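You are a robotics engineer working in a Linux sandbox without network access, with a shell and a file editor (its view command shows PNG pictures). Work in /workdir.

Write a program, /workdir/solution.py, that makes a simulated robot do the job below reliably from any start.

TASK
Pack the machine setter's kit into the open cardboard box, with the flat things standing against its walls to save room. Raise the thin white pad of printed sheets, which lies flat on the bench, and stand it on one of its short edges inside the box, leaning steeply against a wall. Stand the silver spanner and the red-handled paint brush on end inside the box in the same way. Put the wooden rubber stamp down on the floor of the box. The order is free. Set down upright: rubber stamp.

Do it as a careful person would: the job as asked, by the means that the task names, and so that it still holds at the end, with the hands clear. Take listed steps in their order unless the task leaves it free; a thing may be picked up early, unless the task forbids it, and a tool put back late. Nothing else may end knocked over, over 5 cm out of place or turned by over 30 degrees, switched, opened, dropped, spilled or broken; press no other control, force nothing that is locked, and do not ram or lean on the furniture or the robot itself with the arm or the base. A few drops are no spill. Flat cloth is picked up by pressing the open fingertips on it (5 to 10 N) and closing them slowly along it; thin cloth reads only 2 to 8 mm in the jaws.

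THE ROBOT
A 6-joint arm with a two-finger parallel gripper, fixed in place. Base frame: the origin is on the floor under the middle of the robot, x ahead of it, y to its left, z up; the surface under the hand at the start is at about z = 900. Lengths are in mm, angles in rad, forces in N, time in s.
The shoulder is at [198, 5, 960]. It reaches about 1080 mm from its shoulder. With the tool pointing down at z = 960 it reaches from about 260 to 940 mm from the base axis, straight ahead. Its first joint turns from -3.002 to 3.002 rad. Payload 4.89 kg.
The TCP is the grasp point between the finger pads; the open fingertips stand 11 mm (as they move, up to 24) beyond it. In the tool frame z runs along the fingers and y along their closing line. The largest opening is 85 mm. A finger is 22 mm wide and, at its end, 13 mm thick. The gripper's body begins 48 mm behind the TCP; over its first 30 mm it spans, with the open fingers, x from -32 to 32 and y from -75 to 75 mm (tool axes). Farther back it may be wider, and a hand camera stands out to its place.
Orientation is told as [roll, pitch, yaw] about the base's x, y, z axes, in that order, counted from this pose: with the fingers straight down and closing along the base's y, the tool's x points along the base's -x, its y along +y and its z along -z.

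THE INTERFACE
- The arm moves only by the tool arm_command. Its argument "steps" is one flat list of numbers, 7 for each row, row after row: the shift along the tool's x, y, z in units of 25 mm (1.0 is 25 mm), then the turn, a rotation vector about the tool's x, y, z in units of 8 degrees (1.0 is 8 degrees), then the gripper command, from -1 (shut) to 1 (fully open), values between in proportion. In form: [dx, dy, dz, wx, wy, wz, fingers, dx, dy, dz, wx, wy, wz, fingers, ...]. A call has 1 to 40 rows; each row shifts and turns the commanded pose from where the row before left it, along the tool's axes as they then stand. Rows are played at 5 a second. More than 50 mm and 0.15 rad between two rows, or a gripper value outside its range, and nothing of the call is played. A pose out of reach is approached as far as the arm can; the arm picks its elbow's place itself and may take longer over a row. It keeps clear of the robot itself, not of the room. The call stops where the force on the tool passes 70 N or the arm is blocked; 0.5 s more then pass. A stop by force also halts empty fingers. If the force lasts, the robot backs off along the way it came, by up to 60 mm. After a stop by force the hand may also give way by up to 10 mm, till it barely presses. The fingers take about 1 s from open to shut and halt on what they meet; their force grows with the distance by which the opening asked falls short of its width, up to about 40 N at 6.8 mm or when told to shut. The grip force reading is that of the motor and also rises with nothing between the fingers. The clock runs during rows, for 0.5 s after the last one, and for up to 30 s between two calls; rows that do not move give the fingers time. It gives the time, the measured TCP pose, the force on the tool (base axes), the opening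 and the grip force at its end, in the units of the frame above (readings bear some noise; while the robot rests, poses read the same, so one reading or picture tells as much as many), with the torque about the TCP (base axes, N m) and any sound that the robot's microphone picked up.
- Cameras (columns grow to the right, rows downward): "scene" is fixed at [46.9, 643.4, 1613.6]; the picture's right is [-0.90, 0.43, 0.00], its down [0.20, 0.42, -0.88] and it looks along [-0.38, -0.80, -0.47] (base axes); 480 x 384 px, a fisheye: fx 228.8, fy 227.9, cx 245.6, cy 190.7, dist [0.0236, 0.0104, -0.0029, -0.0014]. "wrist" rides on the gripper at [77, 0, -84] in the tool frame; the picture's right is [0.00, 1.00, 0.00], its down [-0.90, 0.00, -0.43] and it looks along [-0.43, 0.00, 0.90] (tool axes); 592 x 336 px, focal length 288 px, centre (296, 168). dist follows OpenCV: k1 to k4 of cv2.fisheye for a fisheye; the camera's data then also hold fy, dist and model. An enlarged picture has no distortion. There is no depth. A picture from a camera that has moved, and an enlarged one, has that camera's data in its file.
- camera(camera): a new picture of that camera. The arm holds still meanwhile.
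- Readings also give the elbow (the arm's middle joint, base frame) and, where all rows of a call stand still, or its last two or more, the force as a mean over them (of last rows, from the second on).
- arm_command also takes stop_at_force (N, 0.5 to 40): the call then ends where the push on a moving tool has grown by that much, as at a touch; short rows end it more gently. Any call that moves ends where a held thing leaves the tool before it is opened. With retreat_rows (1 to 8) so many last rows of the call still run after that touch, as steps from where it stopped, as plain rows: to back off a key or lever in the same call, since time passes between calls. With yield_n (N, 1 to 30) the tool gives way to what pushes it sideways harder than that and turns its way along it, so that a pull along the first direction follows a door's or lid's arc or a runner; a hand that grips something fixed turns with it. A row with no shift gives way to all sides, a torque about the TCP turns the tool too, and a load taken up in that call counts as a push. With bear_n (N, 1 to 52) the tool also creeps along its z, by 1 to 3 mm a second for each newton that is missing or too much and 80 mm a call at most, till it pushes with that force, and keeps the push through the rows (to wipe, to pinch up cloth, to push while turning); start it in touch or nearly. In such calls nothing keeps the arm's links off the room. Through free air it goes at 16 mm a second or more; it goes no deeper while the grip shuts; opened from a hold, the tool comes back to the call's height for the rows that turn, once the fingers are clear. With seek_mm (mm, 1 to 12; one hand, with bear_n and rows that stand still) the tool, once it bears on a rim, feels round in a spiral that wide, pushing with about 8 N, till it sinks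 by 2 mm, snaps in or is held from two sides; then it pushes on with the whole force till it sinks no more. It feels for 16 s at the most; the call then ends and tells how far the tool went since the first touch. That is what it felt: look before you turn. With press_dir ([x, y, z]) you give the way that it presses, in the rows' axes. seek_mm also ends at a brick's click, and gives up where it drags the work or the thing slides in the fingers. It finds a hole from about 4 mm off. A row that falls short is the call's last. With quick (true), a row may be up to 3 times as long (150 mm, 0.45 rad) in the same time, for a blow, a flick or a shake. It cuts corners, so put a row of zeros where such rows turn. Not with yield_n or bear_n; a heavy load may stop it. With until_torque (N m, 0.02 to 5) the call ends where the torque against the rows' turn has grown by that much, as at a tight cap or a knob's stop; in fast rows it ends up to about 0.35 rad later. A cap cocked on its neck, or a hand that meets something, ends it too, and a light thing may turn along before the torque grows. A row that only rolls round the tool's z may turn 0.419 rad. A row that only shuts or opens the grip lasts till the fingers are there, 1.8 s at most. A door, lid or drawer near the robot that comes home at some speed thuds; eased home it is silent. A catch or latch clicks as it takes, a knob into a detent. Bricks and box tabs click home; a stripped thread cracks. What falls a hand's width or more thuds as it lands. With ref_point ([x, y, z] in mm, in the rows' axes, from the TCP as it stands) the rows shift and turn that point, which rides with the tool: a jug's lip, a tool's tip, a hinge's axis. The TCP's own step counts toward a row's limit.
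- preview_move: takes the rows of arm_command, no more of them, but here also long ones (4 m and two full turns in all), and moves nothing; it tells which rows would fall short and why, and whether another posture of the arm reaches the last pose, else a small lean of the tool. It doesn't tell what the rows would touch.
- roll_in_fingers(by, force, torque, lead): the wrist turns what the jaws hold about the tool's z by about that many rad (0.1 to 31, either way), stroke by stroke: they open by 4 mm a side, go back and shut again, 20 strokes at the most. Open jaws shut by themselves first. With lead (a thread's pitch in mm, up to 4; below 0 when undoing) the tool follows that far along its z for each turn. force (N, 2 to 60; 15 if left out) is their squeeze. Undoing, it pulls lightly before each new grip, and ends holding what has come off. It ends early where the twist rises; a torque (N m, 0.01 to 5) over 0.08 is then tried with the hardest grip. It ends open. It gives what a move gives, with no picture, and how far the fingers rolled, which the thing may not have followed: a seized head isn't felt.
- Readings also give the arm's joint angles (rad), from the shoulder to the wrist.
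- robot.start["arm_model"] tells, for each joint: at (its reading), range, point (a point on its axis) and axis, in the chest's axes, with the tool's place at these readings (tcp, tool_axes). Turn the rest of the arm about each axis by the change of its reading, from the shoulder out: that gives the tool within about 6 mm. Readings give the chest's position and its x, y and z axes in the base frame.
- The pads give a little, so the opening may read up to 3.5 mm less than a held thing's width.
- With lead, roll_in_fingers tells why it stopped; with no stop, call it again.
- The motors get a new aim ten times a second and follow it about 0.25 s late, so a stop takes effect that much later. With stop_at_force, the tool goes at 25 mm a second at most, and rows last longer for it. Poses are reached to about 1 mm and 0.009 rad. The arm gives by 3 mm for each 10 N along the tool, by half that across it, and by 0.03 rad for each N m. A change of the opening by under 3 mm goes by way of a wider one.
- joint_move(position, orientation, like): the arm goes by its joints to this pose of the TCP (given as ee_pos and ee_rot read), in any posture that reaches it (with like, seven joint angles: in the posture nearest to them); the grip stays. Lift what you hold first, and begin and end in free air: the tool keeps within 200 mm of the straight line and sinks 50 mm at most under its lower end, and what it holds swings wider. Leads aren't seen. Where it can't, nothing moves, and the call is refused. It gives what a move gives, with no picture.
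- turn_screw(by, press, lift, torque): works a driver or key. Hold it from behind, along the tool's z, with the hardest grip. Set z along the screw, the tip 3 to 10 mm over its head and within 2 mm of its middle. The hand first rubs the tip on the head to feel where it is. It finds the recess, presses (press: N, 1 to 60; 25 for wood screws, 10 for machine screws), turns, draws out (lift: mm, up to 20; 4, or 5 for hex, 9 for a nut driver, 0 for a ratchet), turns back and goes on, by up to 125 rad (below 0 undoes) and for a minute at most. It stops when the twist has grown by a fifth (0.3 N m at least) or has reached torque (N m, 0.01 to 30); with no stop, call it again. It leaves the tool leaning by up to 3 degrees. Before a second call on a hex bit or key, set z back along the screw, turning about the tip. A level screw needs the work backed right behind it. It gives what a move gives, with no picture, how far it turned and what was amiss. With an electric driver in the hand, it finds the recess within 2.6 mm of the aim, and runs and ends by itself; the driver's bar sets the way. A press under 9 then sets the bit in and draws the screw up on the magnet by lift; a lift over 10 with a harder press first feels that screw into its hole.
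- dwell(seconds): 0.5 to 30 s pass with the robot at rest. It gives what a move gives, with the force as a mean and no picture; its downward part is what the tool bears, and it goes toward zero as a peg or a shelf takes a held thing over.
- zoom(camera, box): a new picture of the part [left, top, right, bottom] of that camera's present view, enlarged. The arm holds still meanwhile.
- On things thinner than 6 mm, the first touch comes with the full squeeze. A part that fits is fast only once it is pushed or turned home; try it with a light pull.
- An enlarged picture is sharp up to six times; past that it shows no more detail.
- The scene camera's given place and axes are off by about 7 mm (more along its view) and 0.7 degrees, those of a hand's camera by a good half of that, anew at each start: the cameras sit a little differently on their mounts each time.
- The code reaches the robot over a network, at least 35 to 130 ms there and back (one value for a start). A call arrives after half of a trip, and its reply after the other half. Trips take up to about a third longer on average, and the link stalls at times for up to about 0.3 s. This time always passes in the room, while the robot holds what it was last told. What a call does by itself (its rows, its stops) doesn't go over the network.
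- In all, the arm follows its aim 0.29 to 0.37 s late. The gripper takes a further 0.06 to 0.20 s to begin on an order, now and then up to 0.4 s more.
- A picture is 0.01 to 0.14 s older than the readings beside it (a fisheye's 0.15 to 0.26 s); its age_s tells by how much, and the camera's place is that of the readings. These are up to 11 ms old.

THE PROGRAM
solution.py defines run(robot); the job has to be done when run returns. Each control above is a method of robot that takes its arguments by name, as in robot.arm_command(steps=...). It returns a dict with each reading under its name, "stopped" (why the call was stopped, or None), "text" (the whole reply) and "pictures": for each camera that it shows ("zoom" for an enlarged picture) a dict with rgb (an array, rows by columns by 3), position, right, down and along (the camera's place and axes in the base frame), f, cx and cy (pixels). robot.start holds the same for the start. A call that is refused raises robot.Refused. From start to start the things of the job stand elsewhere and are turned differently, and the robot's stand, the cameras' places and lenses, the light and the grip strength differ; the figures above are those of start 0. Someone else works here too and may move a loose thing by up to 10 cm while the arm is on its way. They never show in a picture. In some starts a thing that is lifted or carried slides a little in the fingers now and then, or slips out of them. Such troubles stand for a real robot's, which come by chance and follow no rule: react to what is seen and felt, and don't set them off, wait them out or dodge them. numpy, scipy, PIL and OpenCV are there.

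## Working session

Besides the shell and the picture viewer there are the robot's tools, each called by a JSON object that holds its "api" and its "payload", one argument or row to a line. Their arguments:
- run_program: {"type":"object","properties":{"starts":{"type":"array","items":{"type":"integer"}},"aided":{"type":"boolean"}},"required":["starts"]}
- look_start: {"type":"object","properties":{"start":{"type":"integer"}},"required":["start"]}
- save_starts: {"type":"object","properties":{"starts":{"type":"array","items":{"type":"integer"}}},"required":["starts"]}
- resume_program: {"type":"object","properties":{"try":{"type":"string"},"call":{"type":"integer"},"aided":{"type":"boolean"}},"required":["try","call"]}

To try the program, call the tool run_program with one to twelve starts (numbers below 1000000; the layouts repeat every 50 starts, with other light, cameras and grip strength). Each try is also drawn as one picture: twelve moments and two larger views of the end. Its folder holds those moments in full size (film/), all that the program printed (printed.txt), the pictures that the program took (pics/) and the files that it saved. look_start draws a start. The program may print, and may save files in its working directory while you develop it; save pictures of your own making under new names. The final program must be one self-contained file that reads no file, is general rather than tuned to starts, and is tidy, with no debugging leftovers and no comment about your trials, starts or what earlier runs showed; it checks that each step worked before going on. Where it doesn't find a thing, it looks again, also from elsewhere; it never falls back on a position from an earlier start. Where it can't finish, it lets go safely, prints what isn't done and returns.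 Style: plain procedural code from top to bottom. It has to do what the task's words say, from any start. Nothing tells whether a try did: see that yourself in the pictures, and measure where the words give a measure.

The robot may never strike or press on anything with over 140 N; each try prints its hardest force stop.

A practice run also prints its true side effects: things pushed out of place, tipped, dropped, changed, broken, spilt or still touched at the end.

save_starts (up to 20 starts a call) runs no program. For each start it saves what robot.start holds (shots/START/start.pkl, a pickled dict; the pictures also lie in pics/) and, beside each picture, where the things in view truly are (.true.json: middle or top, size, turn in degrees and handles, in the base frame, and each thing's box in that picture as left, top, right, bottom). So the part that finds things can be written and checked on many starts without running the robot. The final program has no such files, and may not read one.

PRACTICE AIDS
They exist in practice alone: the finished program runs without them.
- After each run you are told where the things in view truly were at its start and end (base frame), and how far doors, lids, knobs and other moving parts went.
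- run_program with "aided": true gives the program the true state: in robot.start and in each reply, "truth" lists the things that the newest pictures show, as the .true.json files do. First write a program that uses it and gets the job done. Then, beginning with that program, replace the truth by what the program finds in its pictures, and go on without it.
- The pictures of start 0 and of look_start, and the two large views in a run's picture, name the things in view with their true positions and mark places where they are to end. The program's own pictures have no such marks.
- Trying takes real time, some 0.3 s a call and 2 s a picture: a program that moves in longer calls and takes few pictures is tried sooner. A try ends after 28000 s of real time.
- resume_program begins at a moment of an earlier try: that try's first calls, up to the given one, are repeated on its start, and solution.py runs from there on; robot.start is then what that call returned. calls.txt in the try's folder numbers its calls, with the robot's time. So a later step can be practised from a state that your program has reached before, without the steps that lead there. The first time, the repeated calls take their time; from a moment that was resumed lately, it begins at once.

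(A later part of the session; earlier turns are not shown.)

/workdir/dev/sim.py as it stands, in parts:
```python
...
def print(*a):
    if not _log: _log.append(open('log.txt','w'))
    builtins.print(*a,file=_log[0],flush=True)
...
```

{"api": "run_program", "payload": {
  "starts": [389,390,391,392,393,394,395,396,397,398,399,400]
}}

```text
start 389: the program ran to its end; ended at 433 s after 154 calls; force stops 0; side effects: none; picture: runs/060_start389/film.png
truly, at the start (base frame, mm): pad of moulding recipe sheets middle [564.0, -78.0, 903.0], turned 134.0 degrees; open cardboard box middle [375.0, -394.0, 1000.0], turned -46.0 degrees; spanner middle [766.0, 134.0, 904.0], turned -156.0 degrees; paint brush middle [746.0, -181.0, 908.0], turned 169.0 degrees; rubber stamp middle [1.0, -692.0, 939.0], turned 27.0 degrees; carton top [375.0, -391.0, 906.0], turned -46.0 degrees
truly, at the end (base frame, mm): pad of moulding recipe sheets middle [299.0, -318.0, 977.0], turned 134.0 degrees; open cardboard box middle [375.0, -394.0, 1000.0], turned -46.0 degrees; spanner middle [447.0, -468.0, 991.0], turned 135.0 degrees; paint brush middle [448.0, -364.0, 1013.0], turned -137.0 degrees; rubber stamp middle [363.0, -377.0, 945.0], turned 87.0 degrees; carton top [375.0, -391.0, 906.0], turned -46.0 degrees; plastic cup middle [583.0, -342.0, 953.0], turned -150.0 degrees
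truly, parts that move: tester ram slides from 0 (shut) to 58 (open) mm: 0 at the start, 0 to 0 on the way, 0 at the end; kitchen scale tare button slides from 0 (shut) to 2 (open) mm: -0 at the start, -0 to -0 on the way, -0 at the end; blue air valve turns from 0 (shut) to 90 (open) degrees: 0 at the start, 0 to 0 on the way, 0 at the end; green test key slides from 0 (shut) to 3 (open) mm: -0 at the start, -0 to -0 on the way, -0 at the end; green belt on key slides from 0 (shut) to 3 (open) mm: -0 at the start, -0 to -0 on the way, -0 at the end; yellow reset key slides from 0 (shut) to 3 (open) mm: -0 at the start, -0 to -0 on the way, -0 at the end; red belt off key slides from 0 (shut) to 3 (open) mm: -0 at the start, -0 to -0 on the way, -0 at the end; feed handwheel turns from 0 (shut) to 360 (open) degrees: -0 at the start, -0 to -0 on the way, -0 at the end

start 390: the program ran to its end; ended at 471 s after 182 calls; force stops 0; side effects: none; picture: runs/060_start390/film.png
truly, at the start (base frame, mm): pad of moulding recipe sheets middle [547.0, -169.0, 903.0], turned -158.0 degrees; open cardboard box middle [388.0, -410.0, 1000.0], turned -121.0 degrees; spanner middle [811.0, 50.0, 904.0], turned -140.0 degrees; paint brush middle [745.0, -132.0, 908.0], turned 124.0 degrees; rubber stamp middle [54.0, -739.0, 939.0], turned 51.0 degrees; carton top [392.0, -410.0, 906.0], turned -121.0 degrees
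truly, at the end (base frame, mm): pad of moulding recipe sheets middle [446.0, -319.0, 978.0], turned 59.0 degrees; open cardboard box middle [388.0, -411.0, 1000.0], turned -121.0 degrees; spanner middle [456.0, -451.0, 991.0], turned 152.0 degrees; paint brush middle [343.0, -496.0, 1013.0], turned 58.0 degrees; rubber stamp middle [394.0, -410.0, 945.0], turned 60.0 degrees; plastic cup middle [681.0, -441.0, 953.0], turned -150.0 degrees
truly, parts that move: tester ram slides from 0 (shut) to 58 (open) mm: 0 at the start, 0 to 0 on the way, 0 at the end; kitchen scale tare button slides from 0 (shut) to 2 (open) mm: -0 at the start, -0 to -0 on the way, -0 at the end; blue air valve turns from 0 (shut) to 90 (open) degrees: 0 at the start, 0 to 0 on the way, 0 at the end; green test key slides from 0 (shut) to 3 (open) mm: -0 at the start, -0 to -0 on the way, -0 at the end; green belt on key slides from 0 (shut) to 3 (open) mm: -0 at the start, -0 to -0 on the way, -0 at the end; yellow reset key slides from 0 (shut) to 3 (open) mm: -0 at the start, -0 to -0 on the way, -0 at the end; red belt off key slides from 0 (shut) to 3 (open) mm: -0 at the start, -0 to -0 on the way, -0 at the end; feed handwheel turns from 0 (shut) to 360 (open) degrees: -0 at the start, -0 to -0 on the way, -0 at the end

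start 391: the program ran to its end; ended at 409 s after 143 calls; force stops 0; side effects: none; picture: runs/060_start391/film.png
truly, at the start (base frame, mm): pad of moulding recipe sheets middle [516.0, 268.0, 903.0], turned -16.0 degrees; open cardboard box middle [610.0, -147.0, 1000.0], turned -173.0 degrees; spanner middle [452.0, 775.0, 904.0], turned -42.0 degrees; paint brush middle [598.0, 441.0, 908.0], turned -21.0 degrees; rubber stamp middle [483.0, -527.0, 939.0], turned 122.0 degrees
truly, at the end (base frame, mm): pad of moulding recipe sheets middle [507.0, -166.0, 978.0], turned 7.0 degrees; open cardboard box middle [610.0, -147.0, 1000.0], turned -173.0 degrees; spanner middle [619.0, -224.0, 991.0], turned 98.0 degrees; paint brush middle [712.0, -137.0, 1013.0], turned -174.0 degrees; rubber stamp middle [617.0, -146.0, 945.0], turned 7.0 degrees; cup lid middle [710.0, -399.0, 1004.0], turned -85.0 degrees; plastic cup middle [710.0, -399.0, 953.0], turned -85.0 degrees; green belt on key middle [862.0, -200.0, 952.0], slid to -0.0 (shut 0.0, open 3.0)
truly, parts that move: tester ram slides from 0 (shut) to 58 (open) mm: 0 at the start, 0 to 0 on the way, 0 at the end; kitchen scale tare button slides from 0 (shut) to 2 (open) mm: -0 at the start, -0 to -0 on the way, -0 at the end; green test key slides from 0 (shut) to 3 (open) mm: -0 at the start, -0 to -0 on the way, -0 at the end; white back key slides from 0 (shut) to 3 (open) mm: -0 at the start, -0 to -0 on the way, -0 at the end; feed handwheel turns from 0 (shut) to 360 (open) degrees: -0 at the start, -0 to -0 on the way, -0 at the end; green belt on key slides from 0 (shut) to 3 (open) mm: -0 at the start, -0 to -0 on the way, -0 at the end; red belt off key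 slides from 0 (shut) to 3 (open) mm: -0 at the start, -0 to -0 on the way, -0 at the end; red emergency stop button slides from 0 (shut) to 6 (open) mm: 0 at the start, 0 to 0 on the way, 0 at the end

start 392: the program ran to its end; ended at 616 s after 202 calls; force stops 0; side effects: none; picture: runs/060_start392/film.png
truly, at the start (base frame, mm): pad of moulding recipe sheets middle [684.0, -149.0, 903.0], turned 163.0 degrees; open cardboard box middle [447.0, -486.0, 1000.0], turned -38.0 degrees; spanner middle [952.0, 231.0, 904.0], turned -10.0 degrees; paint brush middle [865.0, 52.0, 908.0], turned 64.0 degrees; rubber stamp middle [293.0, -889.0, 939.0], turned 78.0 degrees
truly, at the end (base frame, mm): pad of moulding recipe sheets middle [361.0, -420.0, 978.0], turned 142.0 degrees; open cardboard box middle [447.0, -485.0, 1000.0], turned -38.0 degrees; spanner middle [495.0, -424.0, 991.0], turned -128.0 degrees; paint brush middle [526.0, -540.0, 1013.0], turned 143.0 degrees; rubber stamp middle [449.0, -485.0, 945.0], turned -36.0 degrees; blue find part key middle [634.0, -585.0, 952.0], slid to -0.0 (shut 0.0, open 3.0); yellow reset key middle [599.0, -620.0, 952.0], slid to -0.0 (shut 0.0, open 3.0); black forward key middle [670.0, -549.0, 952.0], slid to -0.0 (shut 0.0, open 3.0); cup lid middle [347.0, -708.0, 1004.0], turned -130.0 degrees; plastic cup middle [701.0, -389.0, 953.0], turned -150.0 degrees; white back key middle [705.0, -514.0, 952.0], slid to -0.0 (shut 0.0, open 3.0); green belt on key middle [539.0, -680.0, 952.0], slid to -0.0 (shut 0.0, open 3.0)
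truly, parts that move: tester ram slides from 0 (shut) to 58 (open) mm: 0 at the start, 0 to 0 on the way, 0 at the end; kitchen scale tare button slides from 0 (shut) to 2 (open) mm: -0 at the start, -0 to -0 on the way, -0 at the end; green test key slides from 0 (shut) to 3 (open) mm: -0 at the start, -0 to -0 on the way, -0 at the end; blue air valve turns from 0 (shut) to 90 (open) degrees: 0 at the start, 0 to 0 on the way, 0 at the end; feed handwheel turns from 0 (shut) to 360 (open) degrees: -0 at the start, -0 to -0 on the way, -0 at the end; red belt off key slides from 0 (shut) to 3 (open) mm: -0 at the start, -0 to -0 on the way, -0 at the end; red emergency stop button slides from 0 (shut) to 6 (open) mm: 0 at the start, 0 to 0 on the way, 0 at the end; green belt on key slides from 0 (shut) to 3 (open) mm: -0 at the start, -0 to -0 on the way, -0 at the end

start 393: the program ran to its end; ended at 1637 s after 660 calls; force stops 0; side effects: stamp tipped; stamp on the floor; picture: runs/060_start393/film.png
truly, at the start (base frame, mm): pad of moulding recipe sheets middle [521.0, -361.0, 903.0], turned 155.0 degrees; open cardboard box middle [402.0, -607.0, 1000.0], turned 135.0 degrees; spanner middle [715.0, -2.0, 904.0], turned -101.0 degrees; paint brush middle [791.0, -213.0, 908.0], turned 45.0 degrees; rubber stamp middle [112.0, -731.0, 939.0], turned -173.0 degrees
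truly, at the end (base frame, mm): pad of moulding recipe sheets middle [327.0, -534.0, 977.0], turned 135.0 degrees; open cardboard box middle [402.0, -607.0, 1000.0], turned 135.0 degrees; spanner middle [475.0, -688.0, 991.0], turned 134.0 degrees; paint brush middle [348.0, -665.0, 1014.0], turned 45.0 degrees; carton top [401.0, -610.0, 906.0], turned 135.0 degrees; plastic cup middle [665.0, -496.0, 953.0], turned -150.0 degrees; tester ram middle [912.0, -403.0, 1164.0], slid to 0.0 (shut 0.0, open 58.0); white back key middle [670.0, -620.0, 952.0], slid to -0.0 (shut 0.0, open 3.0); black forward key middle [634.0, -655.0, 952.0], slid to -0.0 (shut 0.0, open 3.0); blue find part key middle [599.0, -691.0, 952.0], slid to -0.0 (shut 0.0, open 3.0); black mode switch middle [714.0, -679.0, 957.0], turned to 0.0 degrees (shut 0.0, open 60.0); cracked cup middle [782.0, -499.0, 953.0], turned -130.0 degrees; yellow reset key middle [564.0, -726.0, 952.0], slid to -0.0 (shut 0.0, open 3.0); red main switch middle [622.0, -771.0, 957.0], turned to 0.0 degrees (shut -90.0, open 0.0); green test key middle [799.0, -375.0, 947.0], slid to -0.0 (shut 0.0, open 3.0); green belt on key middle [504.0, -786.0, 952.0], slid to -0.0 (shut 0.0, open 3.0)
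truly, parts that move: tester ram slides from 0 (shut) to 58 (open) mm: 0 at the start, 0 to 0 on the way, 0 at the end; kitchen scale tare button slides from 0 (shut) to 2 (open) mm: -0 at the start, -0 to -0 on the way, -0 at the end; green test key slides from 0 (shut) to 3 (open) mm: -0 at the start, -0 to -0 on the way, -0 at the end; feed handwheel turns from 0 (shut) to 360 (open) degrees: -0 at the start, -0 to -0 on the way, -0 at the end; red belt off key slides from 0 (shut) to 3 (open) mm: -0 at the start, -0 to -0 on the way, -0 at the end; green belt on key slides from 0 (shut) to 3 (open) mm: -0 at the start, -0 to -0 on the way, -0 at the end; red main switch turns from -90 (shut) to 0 (open) degrees: 0 at the start, 0 to 0 on the way, 0 at the end; red emergency stop button slides from 0 (shut) to 6 (open) mm: 0 at the start, 0 to 0 on the way, 0 at the end
Not done: the stamp is not packed (the stamp was not found).

start 394: the program ran to its end; ended at 472 s after 162 calls; force stops 0; side effects: none; picture: runs/060_start394/film.png
truly, at the start (base frame, mm): pad of moulding recipe sheets middle [578.0, -164.0, 903.0], turned 70.0 degrees; open cardboard box middle [437.0, -487.0, 1000.0], turned 129.0 degrees; spanner middle [841.0, 124.0, 904.0], turned 48.0 degrees; paint brush middle [872.0, -90.0, 908.0], turned 67.0 degrees; carton top [436.0, -491.0, 906.0], turned 129.0 degrees
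truly, at the end (base frame, mm): pad of moulding recipe sheets middle [369.0, -404.0, 978.0], turned 129.0 degrees; open cardboard box middle [436.0, -486.0, 1000.0], turned 129.0 degrees; spanner middle [495.0, -439.0, 992.0], turned -139.0 degrees; paint brush middle [502.0, -567.0, 1014.0], turned 131.0 degrees; rubber stamp middle [438.0, -488.0, 945.0], turned -50.0 degrees; blue find part key middle [634.0, -585.0, 952.0], slid to -0.0 (shut 0.0, open 3.0); yellow reset key middle [599.0, -620.0, 952.0], slid to -0.0 (shut 0.0, open 3.0); black forward key middle [670.0, -549.0, 952.0], slid to -0.0 (shut 0.0, open 3.0); green belt on key middle [539.0, -680.0, 952.0], slid to -0.0 (shut 0.0, open 3.0); white back key middle [705.0, -514.0, 952.0], slid to -0.0 (shut 0.0, open 3.0); plastic cup middle [710.0, -399.0, 953.0], turned -150.0 degrees
truly, parts that move: tester ram slides from 0 (shut) to 58 (open) mm: 0 at the start, 0 to 0 on the way, 0 at the end; kitchen scale tare button slides from 0 (shut) to 2 (open) mm: -0 at the start, -0 to -0 on the way, -0 at the end; green test key slides from 0 (shut) to 3 (open) mm: -0 at the start, -0 to -0 on the way, -0 at the end; blue air valve turns from 0 (shut) to 90 (open) degrees: 0 at the start, 0 to 0 on the way, 0 at the end; feed handwheel turns from 0 (shut) to 360 (open) degrees: -0 at the start, -0 to -0 on the way, -0 at the end; red belt off key slides from 0 (shut) to 3 (open) mm: -0 at the start, -0 to -0 on the way, -0 at the end; green belt on key slides from 0 (shut) to 3 (open) mm: -0 at the start, -0 to -0 on the way, -0 at the end; blue find part key slides from 0 (shut) to 3 (open) mm: -0 at the start, -0 to -0 on the way, -0 at the end

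start 395: the program ran to its end; ended at 1535 s after 499 calls; force stops 0; side effects: cup tipped; cup was pushed out of place; cracked cup was pushed out of place; picture: runs/060_start395/film.png
truly, at the start (base frame, mm): pad of moulding recipe sheets middle [574.0, -196.0, 903.0], turned -32.0 degrees; open cardboard box middle [391.0, -455.0, 1000.0], turned -138.0 degrees; spanner middle [891.0, -3.0, 904.0], turned -155.0 degrees; paint brush middle [758.0, -243.0, 908.0], turned 28.0 degrees; rubber stamp middle [221.0, -635.0, 939.0], turned -99.0 degrees; carton top [395.0, -455.0, 906.0], turned -138.0 degrees
truly, at the end (base frame, mm): pad of moulding recipe sheets middle [314.0, -529.0, 978.0], turned 42.0 degrees; open cardboard box middle [389.0, -456.0, 1000.0], turned -138.0 degrees; spanner middle [472.0, -385.0, 991.0], turned -141.0 degrees; paint brush middle [346.0, -404.0, 1013.0], turned -49.0 degrees; rubber stamp middle [402.0, -468.0, 945.0], turned -2.0 degrees; carton top [393.0, -456.0, 906.0], turned -138.0 degrees
truly, parts that move: tester ram slides from 0 (shut) to 58 (open) mm: 0 at the start, 0 to 0 on the way, 0 at the end; kitchen scale tare button slides from 0 (shut) to 2 (open) mm: -0 at the start, -0 to -0 on the way, -0 at the end; green test key slides from 0 (shut) to 3 (open) mm: -0 at the start, -0 to -0 on the way, -0 at the end; white back key slides from 0 (shut) to 3 (open) mm: -0 at the start, -0 to -0 on the way, -0 at the end; black forward key slides from 0 (shut) to 3 (open) mm: -0 at the start, -0 to -0 on the way, -0 at the end; green belt on key slides from 0 (shut) to 3 (open) mm: -0 at the start, -0 to -0 on the way, -0 at the end; yellow reset key slides from 0 (shut)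 to 3 (open) mm: -0 at the start, -0 to -0 on the way, -0 at the end; feed handwheel turns from 0 (shut) to 360 (open) degrees: -0 at the start, -0 to -0 on the way, -0 at the end

start 396: the program ran to its end; ended at 431 s after 155 calls; force stops 0; side effects: none; picture: runs/060_start396/film.png
truly, at the start (base frame, mm): pad of moulding recipe sheets middle [522.0, -257.0, 903.0], turned -91.0 degrees; open cardboard box middle [378.0, -560.0, 1000.0], turned 49.0 degrees; spanner middle [833.0, 176.0, 904.0], turned -163.0 degrees; paint brush middle [818.0, -108.0, 908.0], turned 121.0 degrees; rubber stamp middle [123.0, -820.0, 939.0], turned -111.0 degrees; carton top [374.0, -559.0, 906.0], turned 49.0 degrees; cup lid middle [299.0, -801.0, 1004.0], turned -130.0 degrees
truly, at the end (base frame, mm): pad of moulding recipe sheets middle [445.0, -468.0, 978.0], turned -130.0 degrees; open cardboard box middle [382.0, -555.0, 1000.0], turned 49.0 degrees; spanner middle [441.0, -603.0, 992.0], turned 144.0 degrees; paint brush middle [312.0, -636.0, 1014.0], turned 48.0 degrees; rubber stamp middle [384.0, -555.0, 945.0], turned -131.0 degrees; carton top [378.0, -554.0, 906.0], turned 49.0 degrees; blue find part key middle [564.0, -655.0, 952.0], slid to -0.0 (shut 0.0, open 3.0); yellow reset key middle [528.0, -691.0, 952.0], slid to -0.0 (shut 0.0, open 3.0); black forward key middle [599.0, -620.0, 952.0], slid to -0.0 (shut 0.0, open 3.0); cup lid middle [299.0, -801.0, 1004.0], turned -130.0 degrees
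truly, parts that move: tester ram slides from 0 (shut) to 58 (open) mm: 0 at the start, 0 to 0 on the way, 0 at the end; kitchen scale tare button slides from 0 (shut) to 2 (open) mm: -0 at the start, -0 to -0 on the way, -0 at the end; green test key slides from 0 (shut) to 3 (open) mm: -0 at the start, -0 to -0 on the way, -0 at the end; white back key slides from 0 (shut) to 3 (open) mm: -0 at the start, -0 to -0 on the way, -0 at the end; yellow reset key slides from 0 (shut) to 3 (open) mm: -0 at the start, -0 to -0 on the way, -0 at the end; blue find part key slides from 0 (shut) to 3 (open) mm: -0 at the start, -0 to -0 on the way, -0 at the end; green belt on key slides from 0 (shut) to 3 (open) mm: -0 at the start, -0 to -0 on the way, -0 at the end; feed handwheel turns from 0 (shut) to 360 (open) degrees: -0 at the start, -0 to -0 on the way, -0 at the end

start 397: the program ran to its end; ended at 396 s after 140 calls; force stops 0; side effects: none; picture: runs/060_start397/film.png
truly, at the start (base frame, mm): pad of moulding recipe sheets middle [584.0, -273.0, 903.0], turned -4.0 degrees; open cardboard box middle [409.0, -528.0, 1000.0], turned 48.0 degrees; spanner middle [848.0, 127.0, 904.0], turned 170.0 degrees; paint brush middle [881.0, -56.0, 908.0], turned 36.0 degrees; rubber stamp middle [213.0, -791.0, 939.0], turned -104.0 degrees; carton top [406.0, -527.0, 906.0], turned 48.0 degrees
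truly, at the end (base frame, mm): pad of moulding recipe sheets middle [332.0, -614.0, 978.0], turned 48.0 degrees; open cardboard box middle [408.0, -532.0, 1000.0], turned 48.0 degrees; spanner middle [462.0, -586.0, 992.0], turned 137.0 degrees; paint brush middle [471.0, -460.0, 1013.0], turned -130.0 degrees; rubber stamp middle [402.0, -532.0, 945.0], turned 46.0 degrees; cup lid middle [359.0, -790.0, 1004.0], turned -130.0 degrees
truly, parts that move: tester ram slides from 0 (shut) to 58 (open) mm: 0 at the start, 0 to 0 on the way, 0 at the end; kitchen scale tare button slides from 0 (shut) to 2 (open) mm: -0 at the start, -0 to -0 on the way, -0 at the end; green test key slides from 0 (shut) to 3 (open) mm: -0 at the start, -0 to -0 on the way, -0 at the end; white back key slides from 0 (shut) to 3 (open) mm: -0 at the start, -0 to -0 on the way, -0 at the end; black forward key slides from 0 (shut) to 3 (open) mm: -0 at the start, -0 to -0 on the way, -0 at the end; green belt on key slides from 0 (shut) to 3 (open) mm: -0 at the start, -0 to -0 on the way, -0 at the end; yellow reset key slides from 0 (shut) to 3 (open) mm: -0 at the start, -0 to -0 on the way, -0 at the end; feed handwheel turns from 0 (shut) to 360 (open) degrees: -0 at the start, -0 to -0 on the way, -0 at the end

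start 398: the program ran to its end; ended at 787 s after 287 calls; force stops 0; side effects: none; picture: runs/060_start398/film.png
truly, at the start (base frame, mm): pad of moulding recipe sheets middle [595.0, -127.0, 903.0], turned -111.0 degrees; open cardboard box middle [429.0, -475.0, 1000.0], turned -44.0 degrees; spanner middle [991.0, 259.0, 904.0], turned 136.0 degrees; paint brush middle [752.0, -233.0, 908.0], turned -147.0 degrees; carton top [429.0, -472.0, 906.0], turned -44.0 degrees
truly, at the end (base frame, mm): pad of moulding recipe sheets middle [350.0, -400.0, 978.0], turned -43.0 degrees; open cardboard box middle [429.0, -475.0, 1000.0], turned -44.0 degrees; spanner middle [378.0, -524.0, 990.0], turned 49.0 degrees; paint brush middle [501.0, -541.0, 1013.0], turned 139.0 degrees; rubber stamp middle [431.0, -471.0, 945.0], turned -44.0 degrees; carton top [429.0, -471.0, 906.0], turned -44.0 degrees; cup lid middle [335.0, -740.0, 1004.0], turned -130.0 degrees; plastic cup middle [335.0, -740.0, 953.0], turned -130.0 degrees
truly, parts that move: tester ram slides from 0 (shut) to 58 (open) mm: 0 at the start, 0 to 0 on the way, 0 at the end; green test key slides from 0 (shut) to 3 (open) mm: -0 at the start, -0 to -0 on the way, -0 at the end; black forward key slides from 0 (shut) to 3 (open) mm: -0 at the start, -0 to -0 on the way, -0 at the end; blue find part key slides from 0 (shut) to 3 (open) mm: -0 at the start, -0 to -0 on the way, -0 at the end; green belt on key slides from 0 (shut) to 3 (open) mm: -0 at the start, -0 to -0 on the way, -0 at the end; red belt off key slides from 0 (shut) to 3 (open) mm: -0 at the start, -0 to -0 on the way, -0 at the end; feed handwheel turns from 0 (shut) to 360 (open) degrees: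 -0 at the start, -0 to -0 on the way, -0 at the end; red emergency stop button slides from 0 (shut) to 6 (open) mm: 0 at the start, 0 to 0 on the way, 0 at the end

start 399: the program ran to its end; ended at 474 s after 164 calls; force stops 0; side effects: none; picture: runs/060_start399/film.png
truly, at the start (base frame, mm): pad of moulding recipe sheets middle [605.0, -60.0, 903.0], turned 113.0 degrees; open cardboard box middle [375.0, -386.0, 1000.0], turned 36.0 degrees; spanner middle [797.0, 209.0, 904.0], turned -122.0 degrees; paint brush middle [851.0, 38.0, 908.0], turned 40.0 degrees; rubber stamp middle [320.0, -738.0, 939.0], turned -119.0 degrees; carton top [371.0, -385.0, 906.0], turned 36.0 degrees
truly, at the end (base frame, mm): pad of moulding recipe sheets middle [457.0, -318.0, 978.0], turned 36.0 degrees; open cardboard box middle [376.0, -385.0, 1000.0], turned 36.0 degrees; spanner middle [329.0, -323.0, 991.0], turned -50.0 degrees; paint brush middle [291.0, -444.0, 1014.0], turned 38.0 degrees; rubber stamp middle [371.0, -383.0, 945.0], turned 19.0 degrees; carton top [373.0, -384.0, 906.0], turned 36.0 degrees; cup lid middle [277.0, -637.0, 1004.0], turned -130.0 degrees; plastic cup middle [277.0, -637.0, 953.0], turned -130.0 degrees
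truly, parts that move: tester ram slides from 0 (shut) to 58 (open) mm: 0 at the start, 0 to 0 on the way, 0 at the end; kitchen scale tare button slides from 0 (shut) to 2 (open) mm: -0 at the start, -0 to -0 on the way, -0 at the end; green test key slides from 0 (shut) to 3 (open) mm: -0 at the start, -0 to -0 on the way, -0 at the end; blue air valve turns from 0 (shut) to 90 (open) degrees: 0 at the start, 0 to 0 on the way, 0 at the end; feed handwheel turns from 0 (shut) to 360 (open) degrees: -0 at the start, -0 to -0 on the way, -0 at the end; red belt off key slides from 0 (shut) to 3 (open) mm: -0 at the start, -0 to -0 on the way, -0 at the end; green belt on key slides from 0 (shut) to 3 (open) mm: -0 at the start, -0 to -0 on the way, -0 at the end; red emergency stop button slides from 0 (shut) to 6 (open) mm: 0 at the start, 0 to 0 on the way, 0 at the end

start 400: the program ran to its end; ended at 738 s after 302 calls; force stops 0; side effects: none; picture: runs/060_start400/film.png
truly, at the start (base frame, mm): pad of moulding recipe sheets middle [565.0, -149.0, 903.0], turned -154.0 degrees; open cardboard box middle [399.0, -501.0, 1000.0], turned 125.0 degrees; spanner middle [899.0, 125.0, 904.0], turned 126.0 degrees; paint brush middle [703.0, -59.0, 908.0], turned 128.0 degrees; rubber stamp middle [202.0, -706.0, 939.0], turned -163.0 degrees; carton top [398.0, -504.0, 906.0], turned 125.0 degrees
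truly, at the end (base frame, mm): pad of moulding recipe sheets middle [326.0, -421.0, 978.0], turned 126.0 degrees; open cardboard box middle [397.0, -499.0, 1000.0], turned 125.0 degrees; spanner middle [456.0, -457.0, 991.0], turned -149.0 degrees; paint brush middle [457.0, -587.0, 1014.0], turned 120.0 degrees; rubber stamp middle [397.0, -502.0, 945.0], turned 125.0 degrees
truly, parts that move: tester ram slides from 0 (shut) to 58 (open) mm: 0 at the start, 0 to 0 on the way, 0 at the end; kitchen scale tare button slides from 0 (shut) to 2 (open) mm: -0 at the start, -0 to -0 on the way, -0 at the end; green test key slides from 0 (shut) to 3 (open) mm: -0 at the start, -0 to -0 on the way, -0 at the end; white back key slides from 0 (shut) to 3 (open) mm: -0 at the start, -0 to -0 on the way, -0 at the end; black forward key slides from 0 (shut) to 3 (open) mm: -0 at the start, -0 to -0 on the way, -0 at the end; green belt on key slides from 0 (shut) to 3 (open) mm: -0 at the start, -0 to -0 on the way, -0 at the end; yellow reset key slides from 0 (shut) to 3 (open) mm: -0 at the start, -0 to -0 on the way, -0 at the end; feed handwheel turns from 0 (shut) to 360 (open) degrees: -0 at the start, -0 to -0 on the way, -0 at the end
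```

```bash
cd /workdir/runs; for s in 393 395; do echo == $s; ls 060_start$s; ls 060_start$s/pics/*.png | wc -l; ls 060_start$s/film; done; awk '{printf "%s:%s%s ", $1,$2,($4=="camera"?"c":"")}' 060_start395/calls.txt | cut -c1-5200; cat ../src/v5.py; cp 060_start395/film.png ../tmp.png
```

```text
== 393
calls.txt
film
film.png
pics
printed.txt
solution.py
247
00_0s.png
01_48s.png
02_101s.png
03_166s.png
04_252s.png
05_378s.png
06_481s.png
07_715s.png
08_1001s.png
09_1308s.png
10_1457s.png
11_1637s.png
== 395
calls.txt
film
film.png
pics
printed.txt
solution.py
154
00_0s.png
01_49s.png
02_101s.png
03_168s.png
04_228s.png
05_333s.png
06_430s.png
07_625s.png
08_792s.png
09_1125s.png
10_1318s.png
11_1535s.png
1:5.9 2:6.0c 3:8.2 4:8.2c 5:10.3 6:10.5c 7:12.2 8:12.3c 9:14.2 10:14.3c 11:16.4 12:16.5c 13:18.4 14:18.5c 15:20.6 16:20.7c 17:22.6 18:22.7c 19:24.8 20:24.9c 21:27.0 22:27.1c 23:29.3 24:29.4c 25:31.5 26:31.6c 27:33.7 28:33.8c 29:48.8 30:49.9 31:50.0c 32:52.2 33:52.3c 34:83.8 35:83.8c 36:89.9 37:89.9c 38:91.3 39:95.0 40:98.5 41:100.0 42:101.1 43:111.0 44:113.1 45:117.5 46:117.6c 47:120.3 48:120.4c 49:126.3 50:126.4c 51:128.4 52:128.5c 53:135.2 54:135.2c 55:159.2 56:167.9 57:169.7 58:172.2 59:178.5 60:182.4 61:187.2 62:187.3c 63:190.1 64:190.2c 65:196.2 66:196.3c 67:198.4 68:198.5c 69:205.2 70:205.3c 71:228.1 72:230.2 73:238.9 74:240.6 75:243.2 76:249.2 77:253.1 78:255.4 79:255.5c 80:258.2 81:258.3c 82:264.3 83:264.4c 84:266.5 85:266.6c 86:273.5 87:273.6c 88:291.7 89:300.4 90:302.1 91:304.7 92:310.2 93:313.9 94:317.0 95:317.1c 96:321.9 97:322.0c 98:323.9 99:324.0c 100:326.2 101:326.3c 102:332.9 103:333.0c 104:347.1 105:355.8 106:357.5 107:360.2 108:365.7 109:369.7 110:372.8 111:372.9c 112:377.4 113:377.4c 114:379.3 115:379.4c 116:381.4 117:381.5c 118:388.2 119:388.3c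 120:408.1 121:416.8 122:418.5 123:420.9 124:425.9 125:429.9 126:434.1 127:434.2c 128:436.8 129:436.9c 130:442.6 131:442.7c 132:444.7 133:444.8c 134:451.7 135:451.8c 136:469.1 137:477.9 138:479.6 139:481.4 140:486.7 141:490.6 142:493.7 143:493.8c 144:498.3 145:498.4c 146:500.2 147:500.3c 148:502.4 149:502.5c 150:509.2 151:509.2c 152:529.1 153:537.8 154:539.5 155:541.2 156:546.7 157:550.4 158:555.0 159:555.1c 160:557.9 161:558.0c 162:563.9 163:563.9c 164:566.0 165:566.1c 166:572.9 167:573.0c 168:588.4 169:597.1 170:598.8 171:601.1 172:606.2 173:610.1 174:613.1 175:613.2c 176:615.5 177:615.6c 178:617.5 179:617.6c 180:624.5 181:624.6c 182:631.3 183:631.4c 184:651.1 185:659.8 186:661.5 187:663.8 188:668.3 189:672.0 190:676.5 191:676.6c 192:679.3 193:679.4c 194:685.3 195:685.4c 196:687.5 197:687.6c 198:694.2 199:694.3c 200:709.7 201:718.4 202:720.1 203:721.9 204:726.8 205:730.8 206:733.8 207:733.9c 208:738.2 209:738.3c 210:740.1 211:740.2c 212:742.3 213:742.4c 214:749.2 215:749.3c 216:768.8 217:771.3 218:780.0 219:781.7 220:783.9 221:788.0 222:792.0 223:794.2 224:794.3c 225:796.9 226:796.9c 227:802.6 228:802.7c 229:804.8 230:804.9c 231:811.9 232:812.0c 233:830.4 234:839.1 235:840.2 236:841.9 237:845.1 238:846.8 239:851.1 240:859.3 241:861.4 242:864.2 243:864.3c 244:867.8 245:867.9c 246:872.2 247:872.3c 248:874.1 249:874.2c 250:876.2 251:876.3c 252:882.9 253:883.0c 254:895.2 255:895.3c 256:902.2 257:902.2c 258:907.3 259:907.4c 260:910.9 261:911.0c 262:916.9 263:917.0c 264:925.7 265:927.6 266:927.7c 267:929.8 268:929.9c 269:931.6 270:931.7c 271:933.6 272:933.7c 273:935.8 274:935.9c 275:937.8 276:938.1c 277:940.2 278:940.3c 279:942.2 280:942.3c 281:944.4 282:944.5c 283:946.6 284:946.7c 285:948.9 286:948.9c 287:950.9 288:951.0c 289:960.2 290:961.5 291:961.6c 292:963.9 293:964.0c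 294:966.2 295:966.3c 296:980.3 297:980.4c 298:989.8 299:989.9c 300:998.9 301:1000.2 302:1000.3c 303:1002.4 304:1002.5c 305:1004.2 306:1004.3c 307:1006.2 308:1006.3c 309:1008.4 310:1008.5c 311:1010.4 312:1010.5c 313:1012.6 314:1012.7c 315:1014.6 316:1014.7c 317:1016.9 318:1017.0c 319:1019.1 320:1019.2c 321:1021.3 322:1021.4c 323:1023.4 324:1023.5c 325:1032.5 326:1033.9 327:1034.0c 328:1036.3 329:1036.4c 330:1038.7 331:1038.8c 332:1067.8 333:1076.7 334:1076.8c 335:1077.9 336:1081.4 337:1083.2 338:1084.1 339:1087.0 340:1089.1 341:1091.0 342:1091.1c 343:1099.0 344:1099.1c 345:1100.2 346:1103.8 347:1105.5 348:1106.4 349:1109.3 350:1110.8 351:1112.5 352:1116.0 353:1120.7 354:1123.7 355:1124.7 356:1127.8 357:1129.5 358:1137.1 359:1137.2c 360:1138.3 361:1141.8 362:1143.6 363:1144.5 364:1148.2 365:1149.7 366:1151.5 367:1151.6c 368:1162.3 369:1162.4c 370:1165.3 371:1165.4c 372:1170.3 373:1170.4c 374:1177.0 375:1178.3 376:1178.4c 377:1181.2 378:1182.5 379:1184.2 380:1186.1 381:1186.2c 382:1195.1 383:1195.2c 384:1196.4 385:1199.9 386:1201.8 387:1201.9c 388:1203.7 389:1206.4 390:1207.5 391:1208.4 392:1210.7 393:1210.8c 394:1216.3 395:1216.4c 396:1217.7 397:1224.2 398:1227.9 399:1232.1 400:1235.0 401:1250.0 402:1250.1c 403:1258.8 404:1261.5 405:1263.1 406:1266.0 407:1270.9 408:1272.6 409:1274.9 410:1275.0c 411:1285.9 412:1286.0c 413:1288.5 414:1292.0 415:1294.8 416:1295.7 417:1298.8 418:1300.3 419:1302.0 420:1305.9 421:1310.6 422:1313.7 423:1314.7 424:1317.5 425:1319.3 426:1323.2 427:1323.3c 428:1326.5 429:1330.0 430:1332.3 431:1333.2 432:1336.3 433:1337.8 434:1339.5 435:1339.6c 436:1350.9 437:1351.0c 438:1357.0 439:1357.1c 440:1364.3 441:1366.4 442:1366.5c 443:1369.8 444:1371.1 445:1373.0 446:1376.6 447:1376.7c 448:1382.4 449:1382.5c 450:1393.4 451:1393.5c 452:1394.7 453:1398.4 454:1401.5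 455:1403.0 456:1404.0 457:1406.1 458:1410.4 459:1410.5c 460:1419.4 461:1419.5c 462:1420.8 463:1424.5 464:1428.8 465:1430.3 466:1431.4 467:1437.8 468:1440.3 469:1441.6 470:1444.1 471:1445.9 472:1455.0 473:1455.0c 474:1456.5 475:1460.2 476:1464.3 477:1465.8 478:1466.9 479:1474.4 480:1476.9 481:1480.0 482:1482.9 483:1484.6 484:1492.2 485:1492.3c 486:1493.6 487:1497.3 488:1501.2 489:1502.7 490:1503.8 491:1511.5 492:1511.6c 493:1520.3 494:1521.9 495:1524.8 496:1528.1 497:1530.8 498:1535.3 499:1535.3c 
from dv import *
rows=[]
for spec in sys.argv[1:]:
    r,ns=spec.split(':'); d=dump(r); ns=ns.split(','); k=0.62 if len(ns)>2 else 1.0
    rows.append(np.hstack([cv2.resize(d['views'][int(n)].rgb,None,fx=k,fy=k,interpolation=cv2.INTER_AREA) for n in ns]))
w=max(r.shape[1] for r in rows)
cv2.imwrite('/workdir/tmp.png',np.vstack([np.pad(r,((0,0),(0,w-r.shape[1]),(0,0))) for r in rows])[...,::-1])
```

View /workdir/tmp.png

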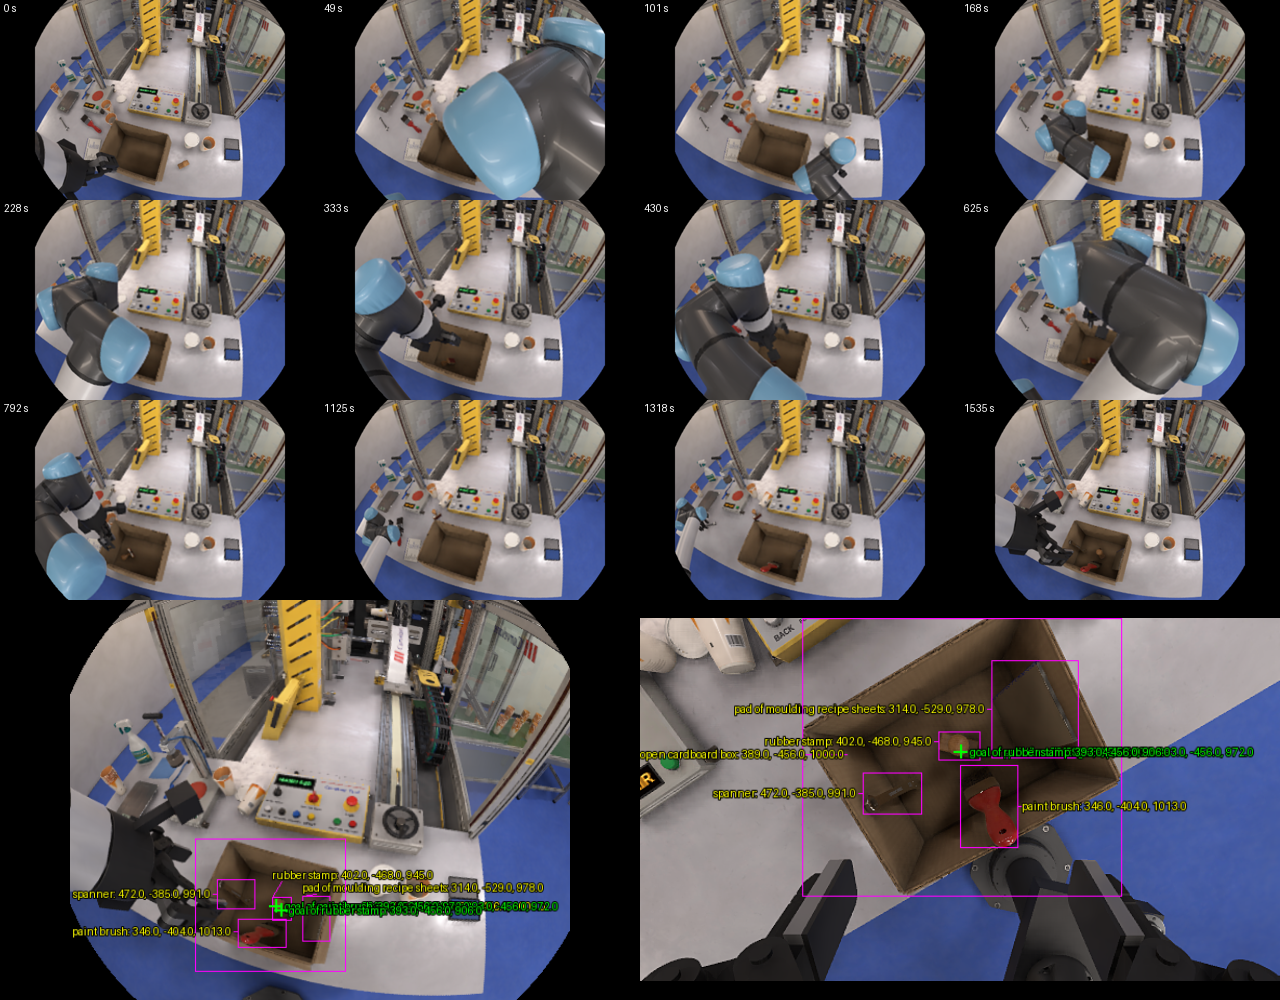

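```bash
cd /workdir/src; cat > v16.py <<'E'
import sys,glob,cv2,numpy as np,re
run=sys.argv[1]; idx=[int(x) for x in sys.argv[2].split(',')]; k=float(sys.argv[3]) if len(sys.argv)>3 else 0.5
fs=sorted(glob.glob(f'/workdir/runs/{run}/pics/*wrist.png'))
cams=[l.split() for l in open(f'/workdir/runs/{run}/calls.txt') if 'camera' in l]
print(len(fs),len(cams),fs[:2])
off=len(fs)-len(cams)
T=[]
for c in idx:
    i=min(range(len(cams)),key=lambda i:abs(int(cams[i][0])-c))
    im=cv2.resize(cv2.imread(fs[i+off]),None,fx=k,fy=k,interpolation=cv2.INTER_AREA)
    cv2.putText(im,f'c{cams[i][0]} {cams[i][1]}s',(3,14),0,0.5,(0,255,255),2); T.append(im)
n=int(1500//T[0].shape[1])
T+= [np.zeros_like(T[0])]*(-len(T)%n)
cv2.imwrite('/workdir/tmp.png',np.vstack([np.hstack(T[i:i+n]) for i in range(0,len(T),n)]))
E
python v16.py 060_start395 35,37,46,48,50,62,79,95,111,127,143,159,175,191,207,224,232,243,245,247,253,255,257,259,261,263,297,299,334,342 0.5
```

```text
153 152 ['/workdir/runs/060_start395/pics/000_wrist.png', '/workdir/runs/060_start395/pics/003_wrist.png']
```

View /workdir/tmp.png

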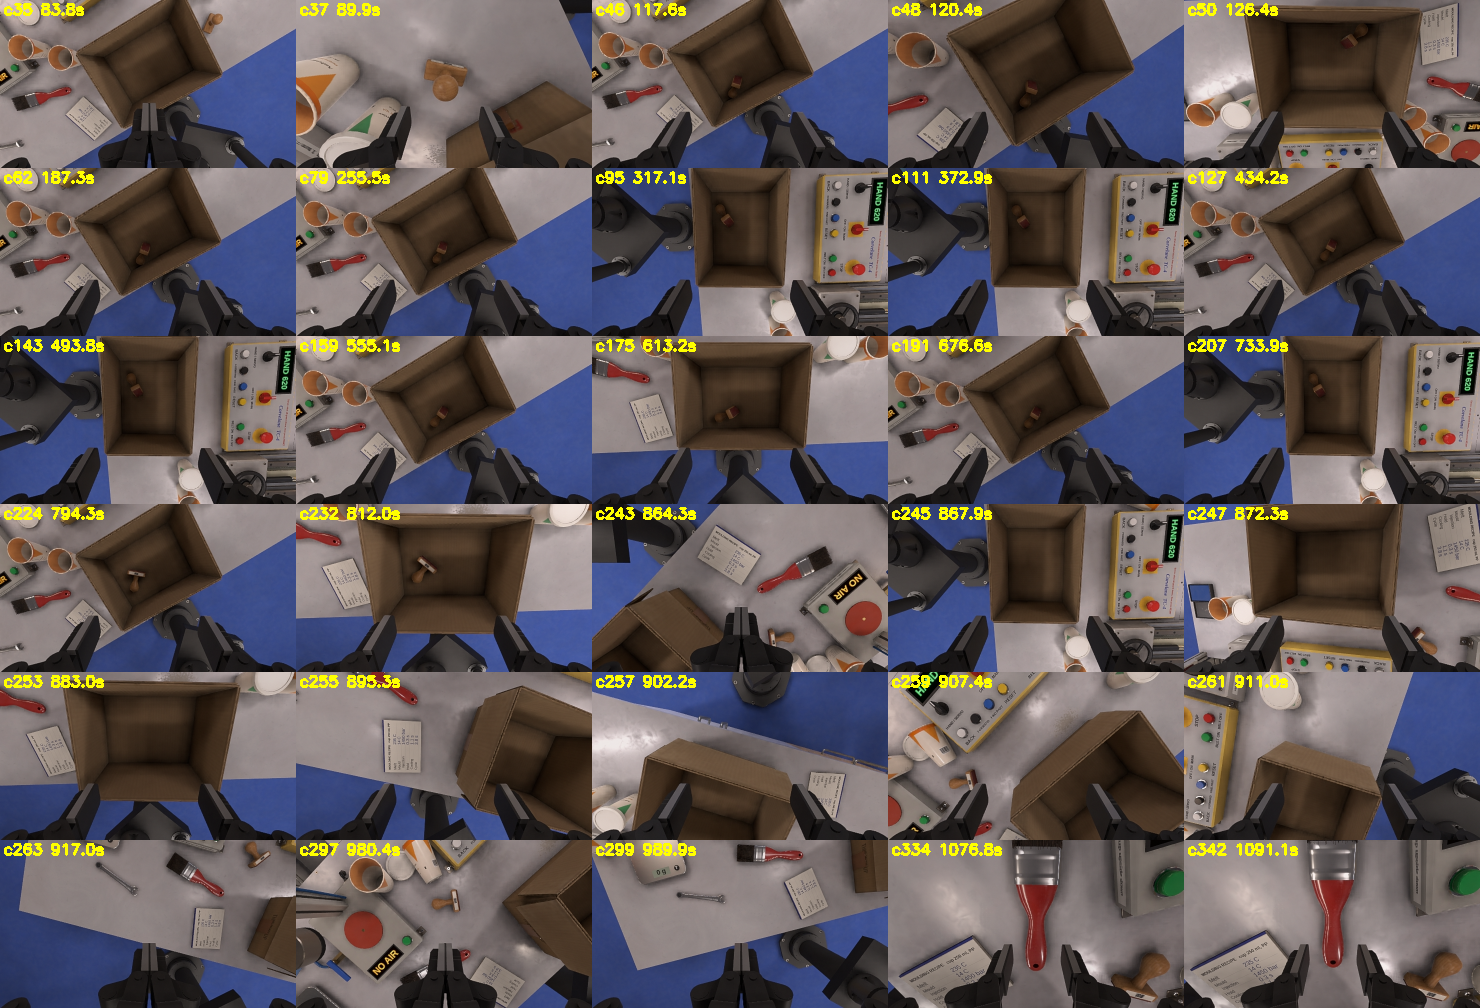

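```bash
cd /workdir/src; awk '{printf "%s:%s%s ", $1,$2,($4=="camera"?"c":"")}' ../runs/060_start393/calls.txt | cut -c1-1900; echo; python v16.py 060_start393 $(grep camera ../runs/060_start393/calls.txt | awk '$1>28{print $1}' | head -30 | paste -sd,) 0.5
```

```text
1:6.0 2:6.0c 3:8.3 4:8.4c 5:10.6 6:10.7c 7:12.7 8:12.8c 9:14.7 10:14.8c 11:17.0 12:17.1c 13:19.1 14:19.2c 15:21.4 16:21.4c 17:23.4 18:23.5c 19:25.7 20:25.8c 21:28.0 22:28.1c 23:30.3 24:30.4c 25:32.6 26:32.7c 27:48.3 28:49.9 29:49.9c 30:52.3 31:52.4c 32:85.3 33:85.4c 34:90.8 35:90.8c 36:92.3 37:96.1 38:99.7 39:101.3 40:102.4 41:116.0 42:118.0 43:126.6 44:126.7c 45:129.8 46:129.9c 47:133.6 48:133.7c 49:137.3 50:137.4c 51:139.3 52:139.4c 53:141.5 54:141.6c 55:157.5 56:157.6c 57:161.6 58:161.7c 59:165.8 60:165.9c 61:169.0 62:169.1c 63:177.4 64:177.5c 65:181.9 66:182.0c 67:185.8 68:185.8c 69:188.6 70:188.7c 71:191.9 72:191.9c 73:193.9 74:194.0c 75:196.1 76:196.2c 77:210.8 78:210.8c 79:214.3 80:214.4c 81:217.3 82:217.4c 83:220.7 84:220.8c 85:226.6 86:226.7c 87:235.4 88:236.6 89:236.7c 90:238.9 91:239.0c 92:240.8 93:240.9c 94:242.8 95:242.9c 96:245.1 97:245.2c 98:247.2 99:247.3c 100:249.5 101:249.6c 102:251.6 103:251.6c 104:253.8 105:253.9c 106:255.9 107:256.0c 108:258.2 109:258.3c 110:260.5 111:260.6c 112:269.7 113:271.1 114:271.1c 115:273.5 116:273.6c 117:275.9 118:276.0c 119:291.2 120:291.2c 121:293.6 122:302.2 123:302.3c 124:303.5 125:307.1 126:309.0 127:310.0 128:314.2 129:315.8 130:318.1 131:320.3 132:322.6 133:322.7c 134:327.0 135:327.1c 136:328.3 137:331.9 138:334.1 139:335.1 140:338.6 141:340.2 142:342.0 143:342.1c 144:356.1 145:358.0 146:361.9 147:362.0c 148:364.6 149:364.7c 150:369.0 151:369.1c 152:371.1 153:371.1c 154:377.9 155:378.0c 156:395.1 157:403.8 158:404.8 159:406.6 160:410.4 161:412.1 162:416.5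 163:423.4 164:428.1 165:429.4 166:430.4 167:433.0 168:434.8 169:442.2 170:442.3c 171:443.5 172:447.1 173:449.3 174:450.2 175:453.8 176:455.4 177:457.2 178:457.3c 179:472.0 180:472.1c 181:475.9 182:476.0c 183:480.9 184:481.0c 185:487.7 186:490.5 187:490.6c 188:493.8 189:495.2 190:497.1 191:500.9 192:501.0c 193:522.5 194:522.6c 195:523.9 196:527.5 197:529.1 198:529.

246 245 ['/workdir/runs/060_start393/pics/000_wrist.png', '/workdir/runs/060_start393/pics/003_wrist.png']
```

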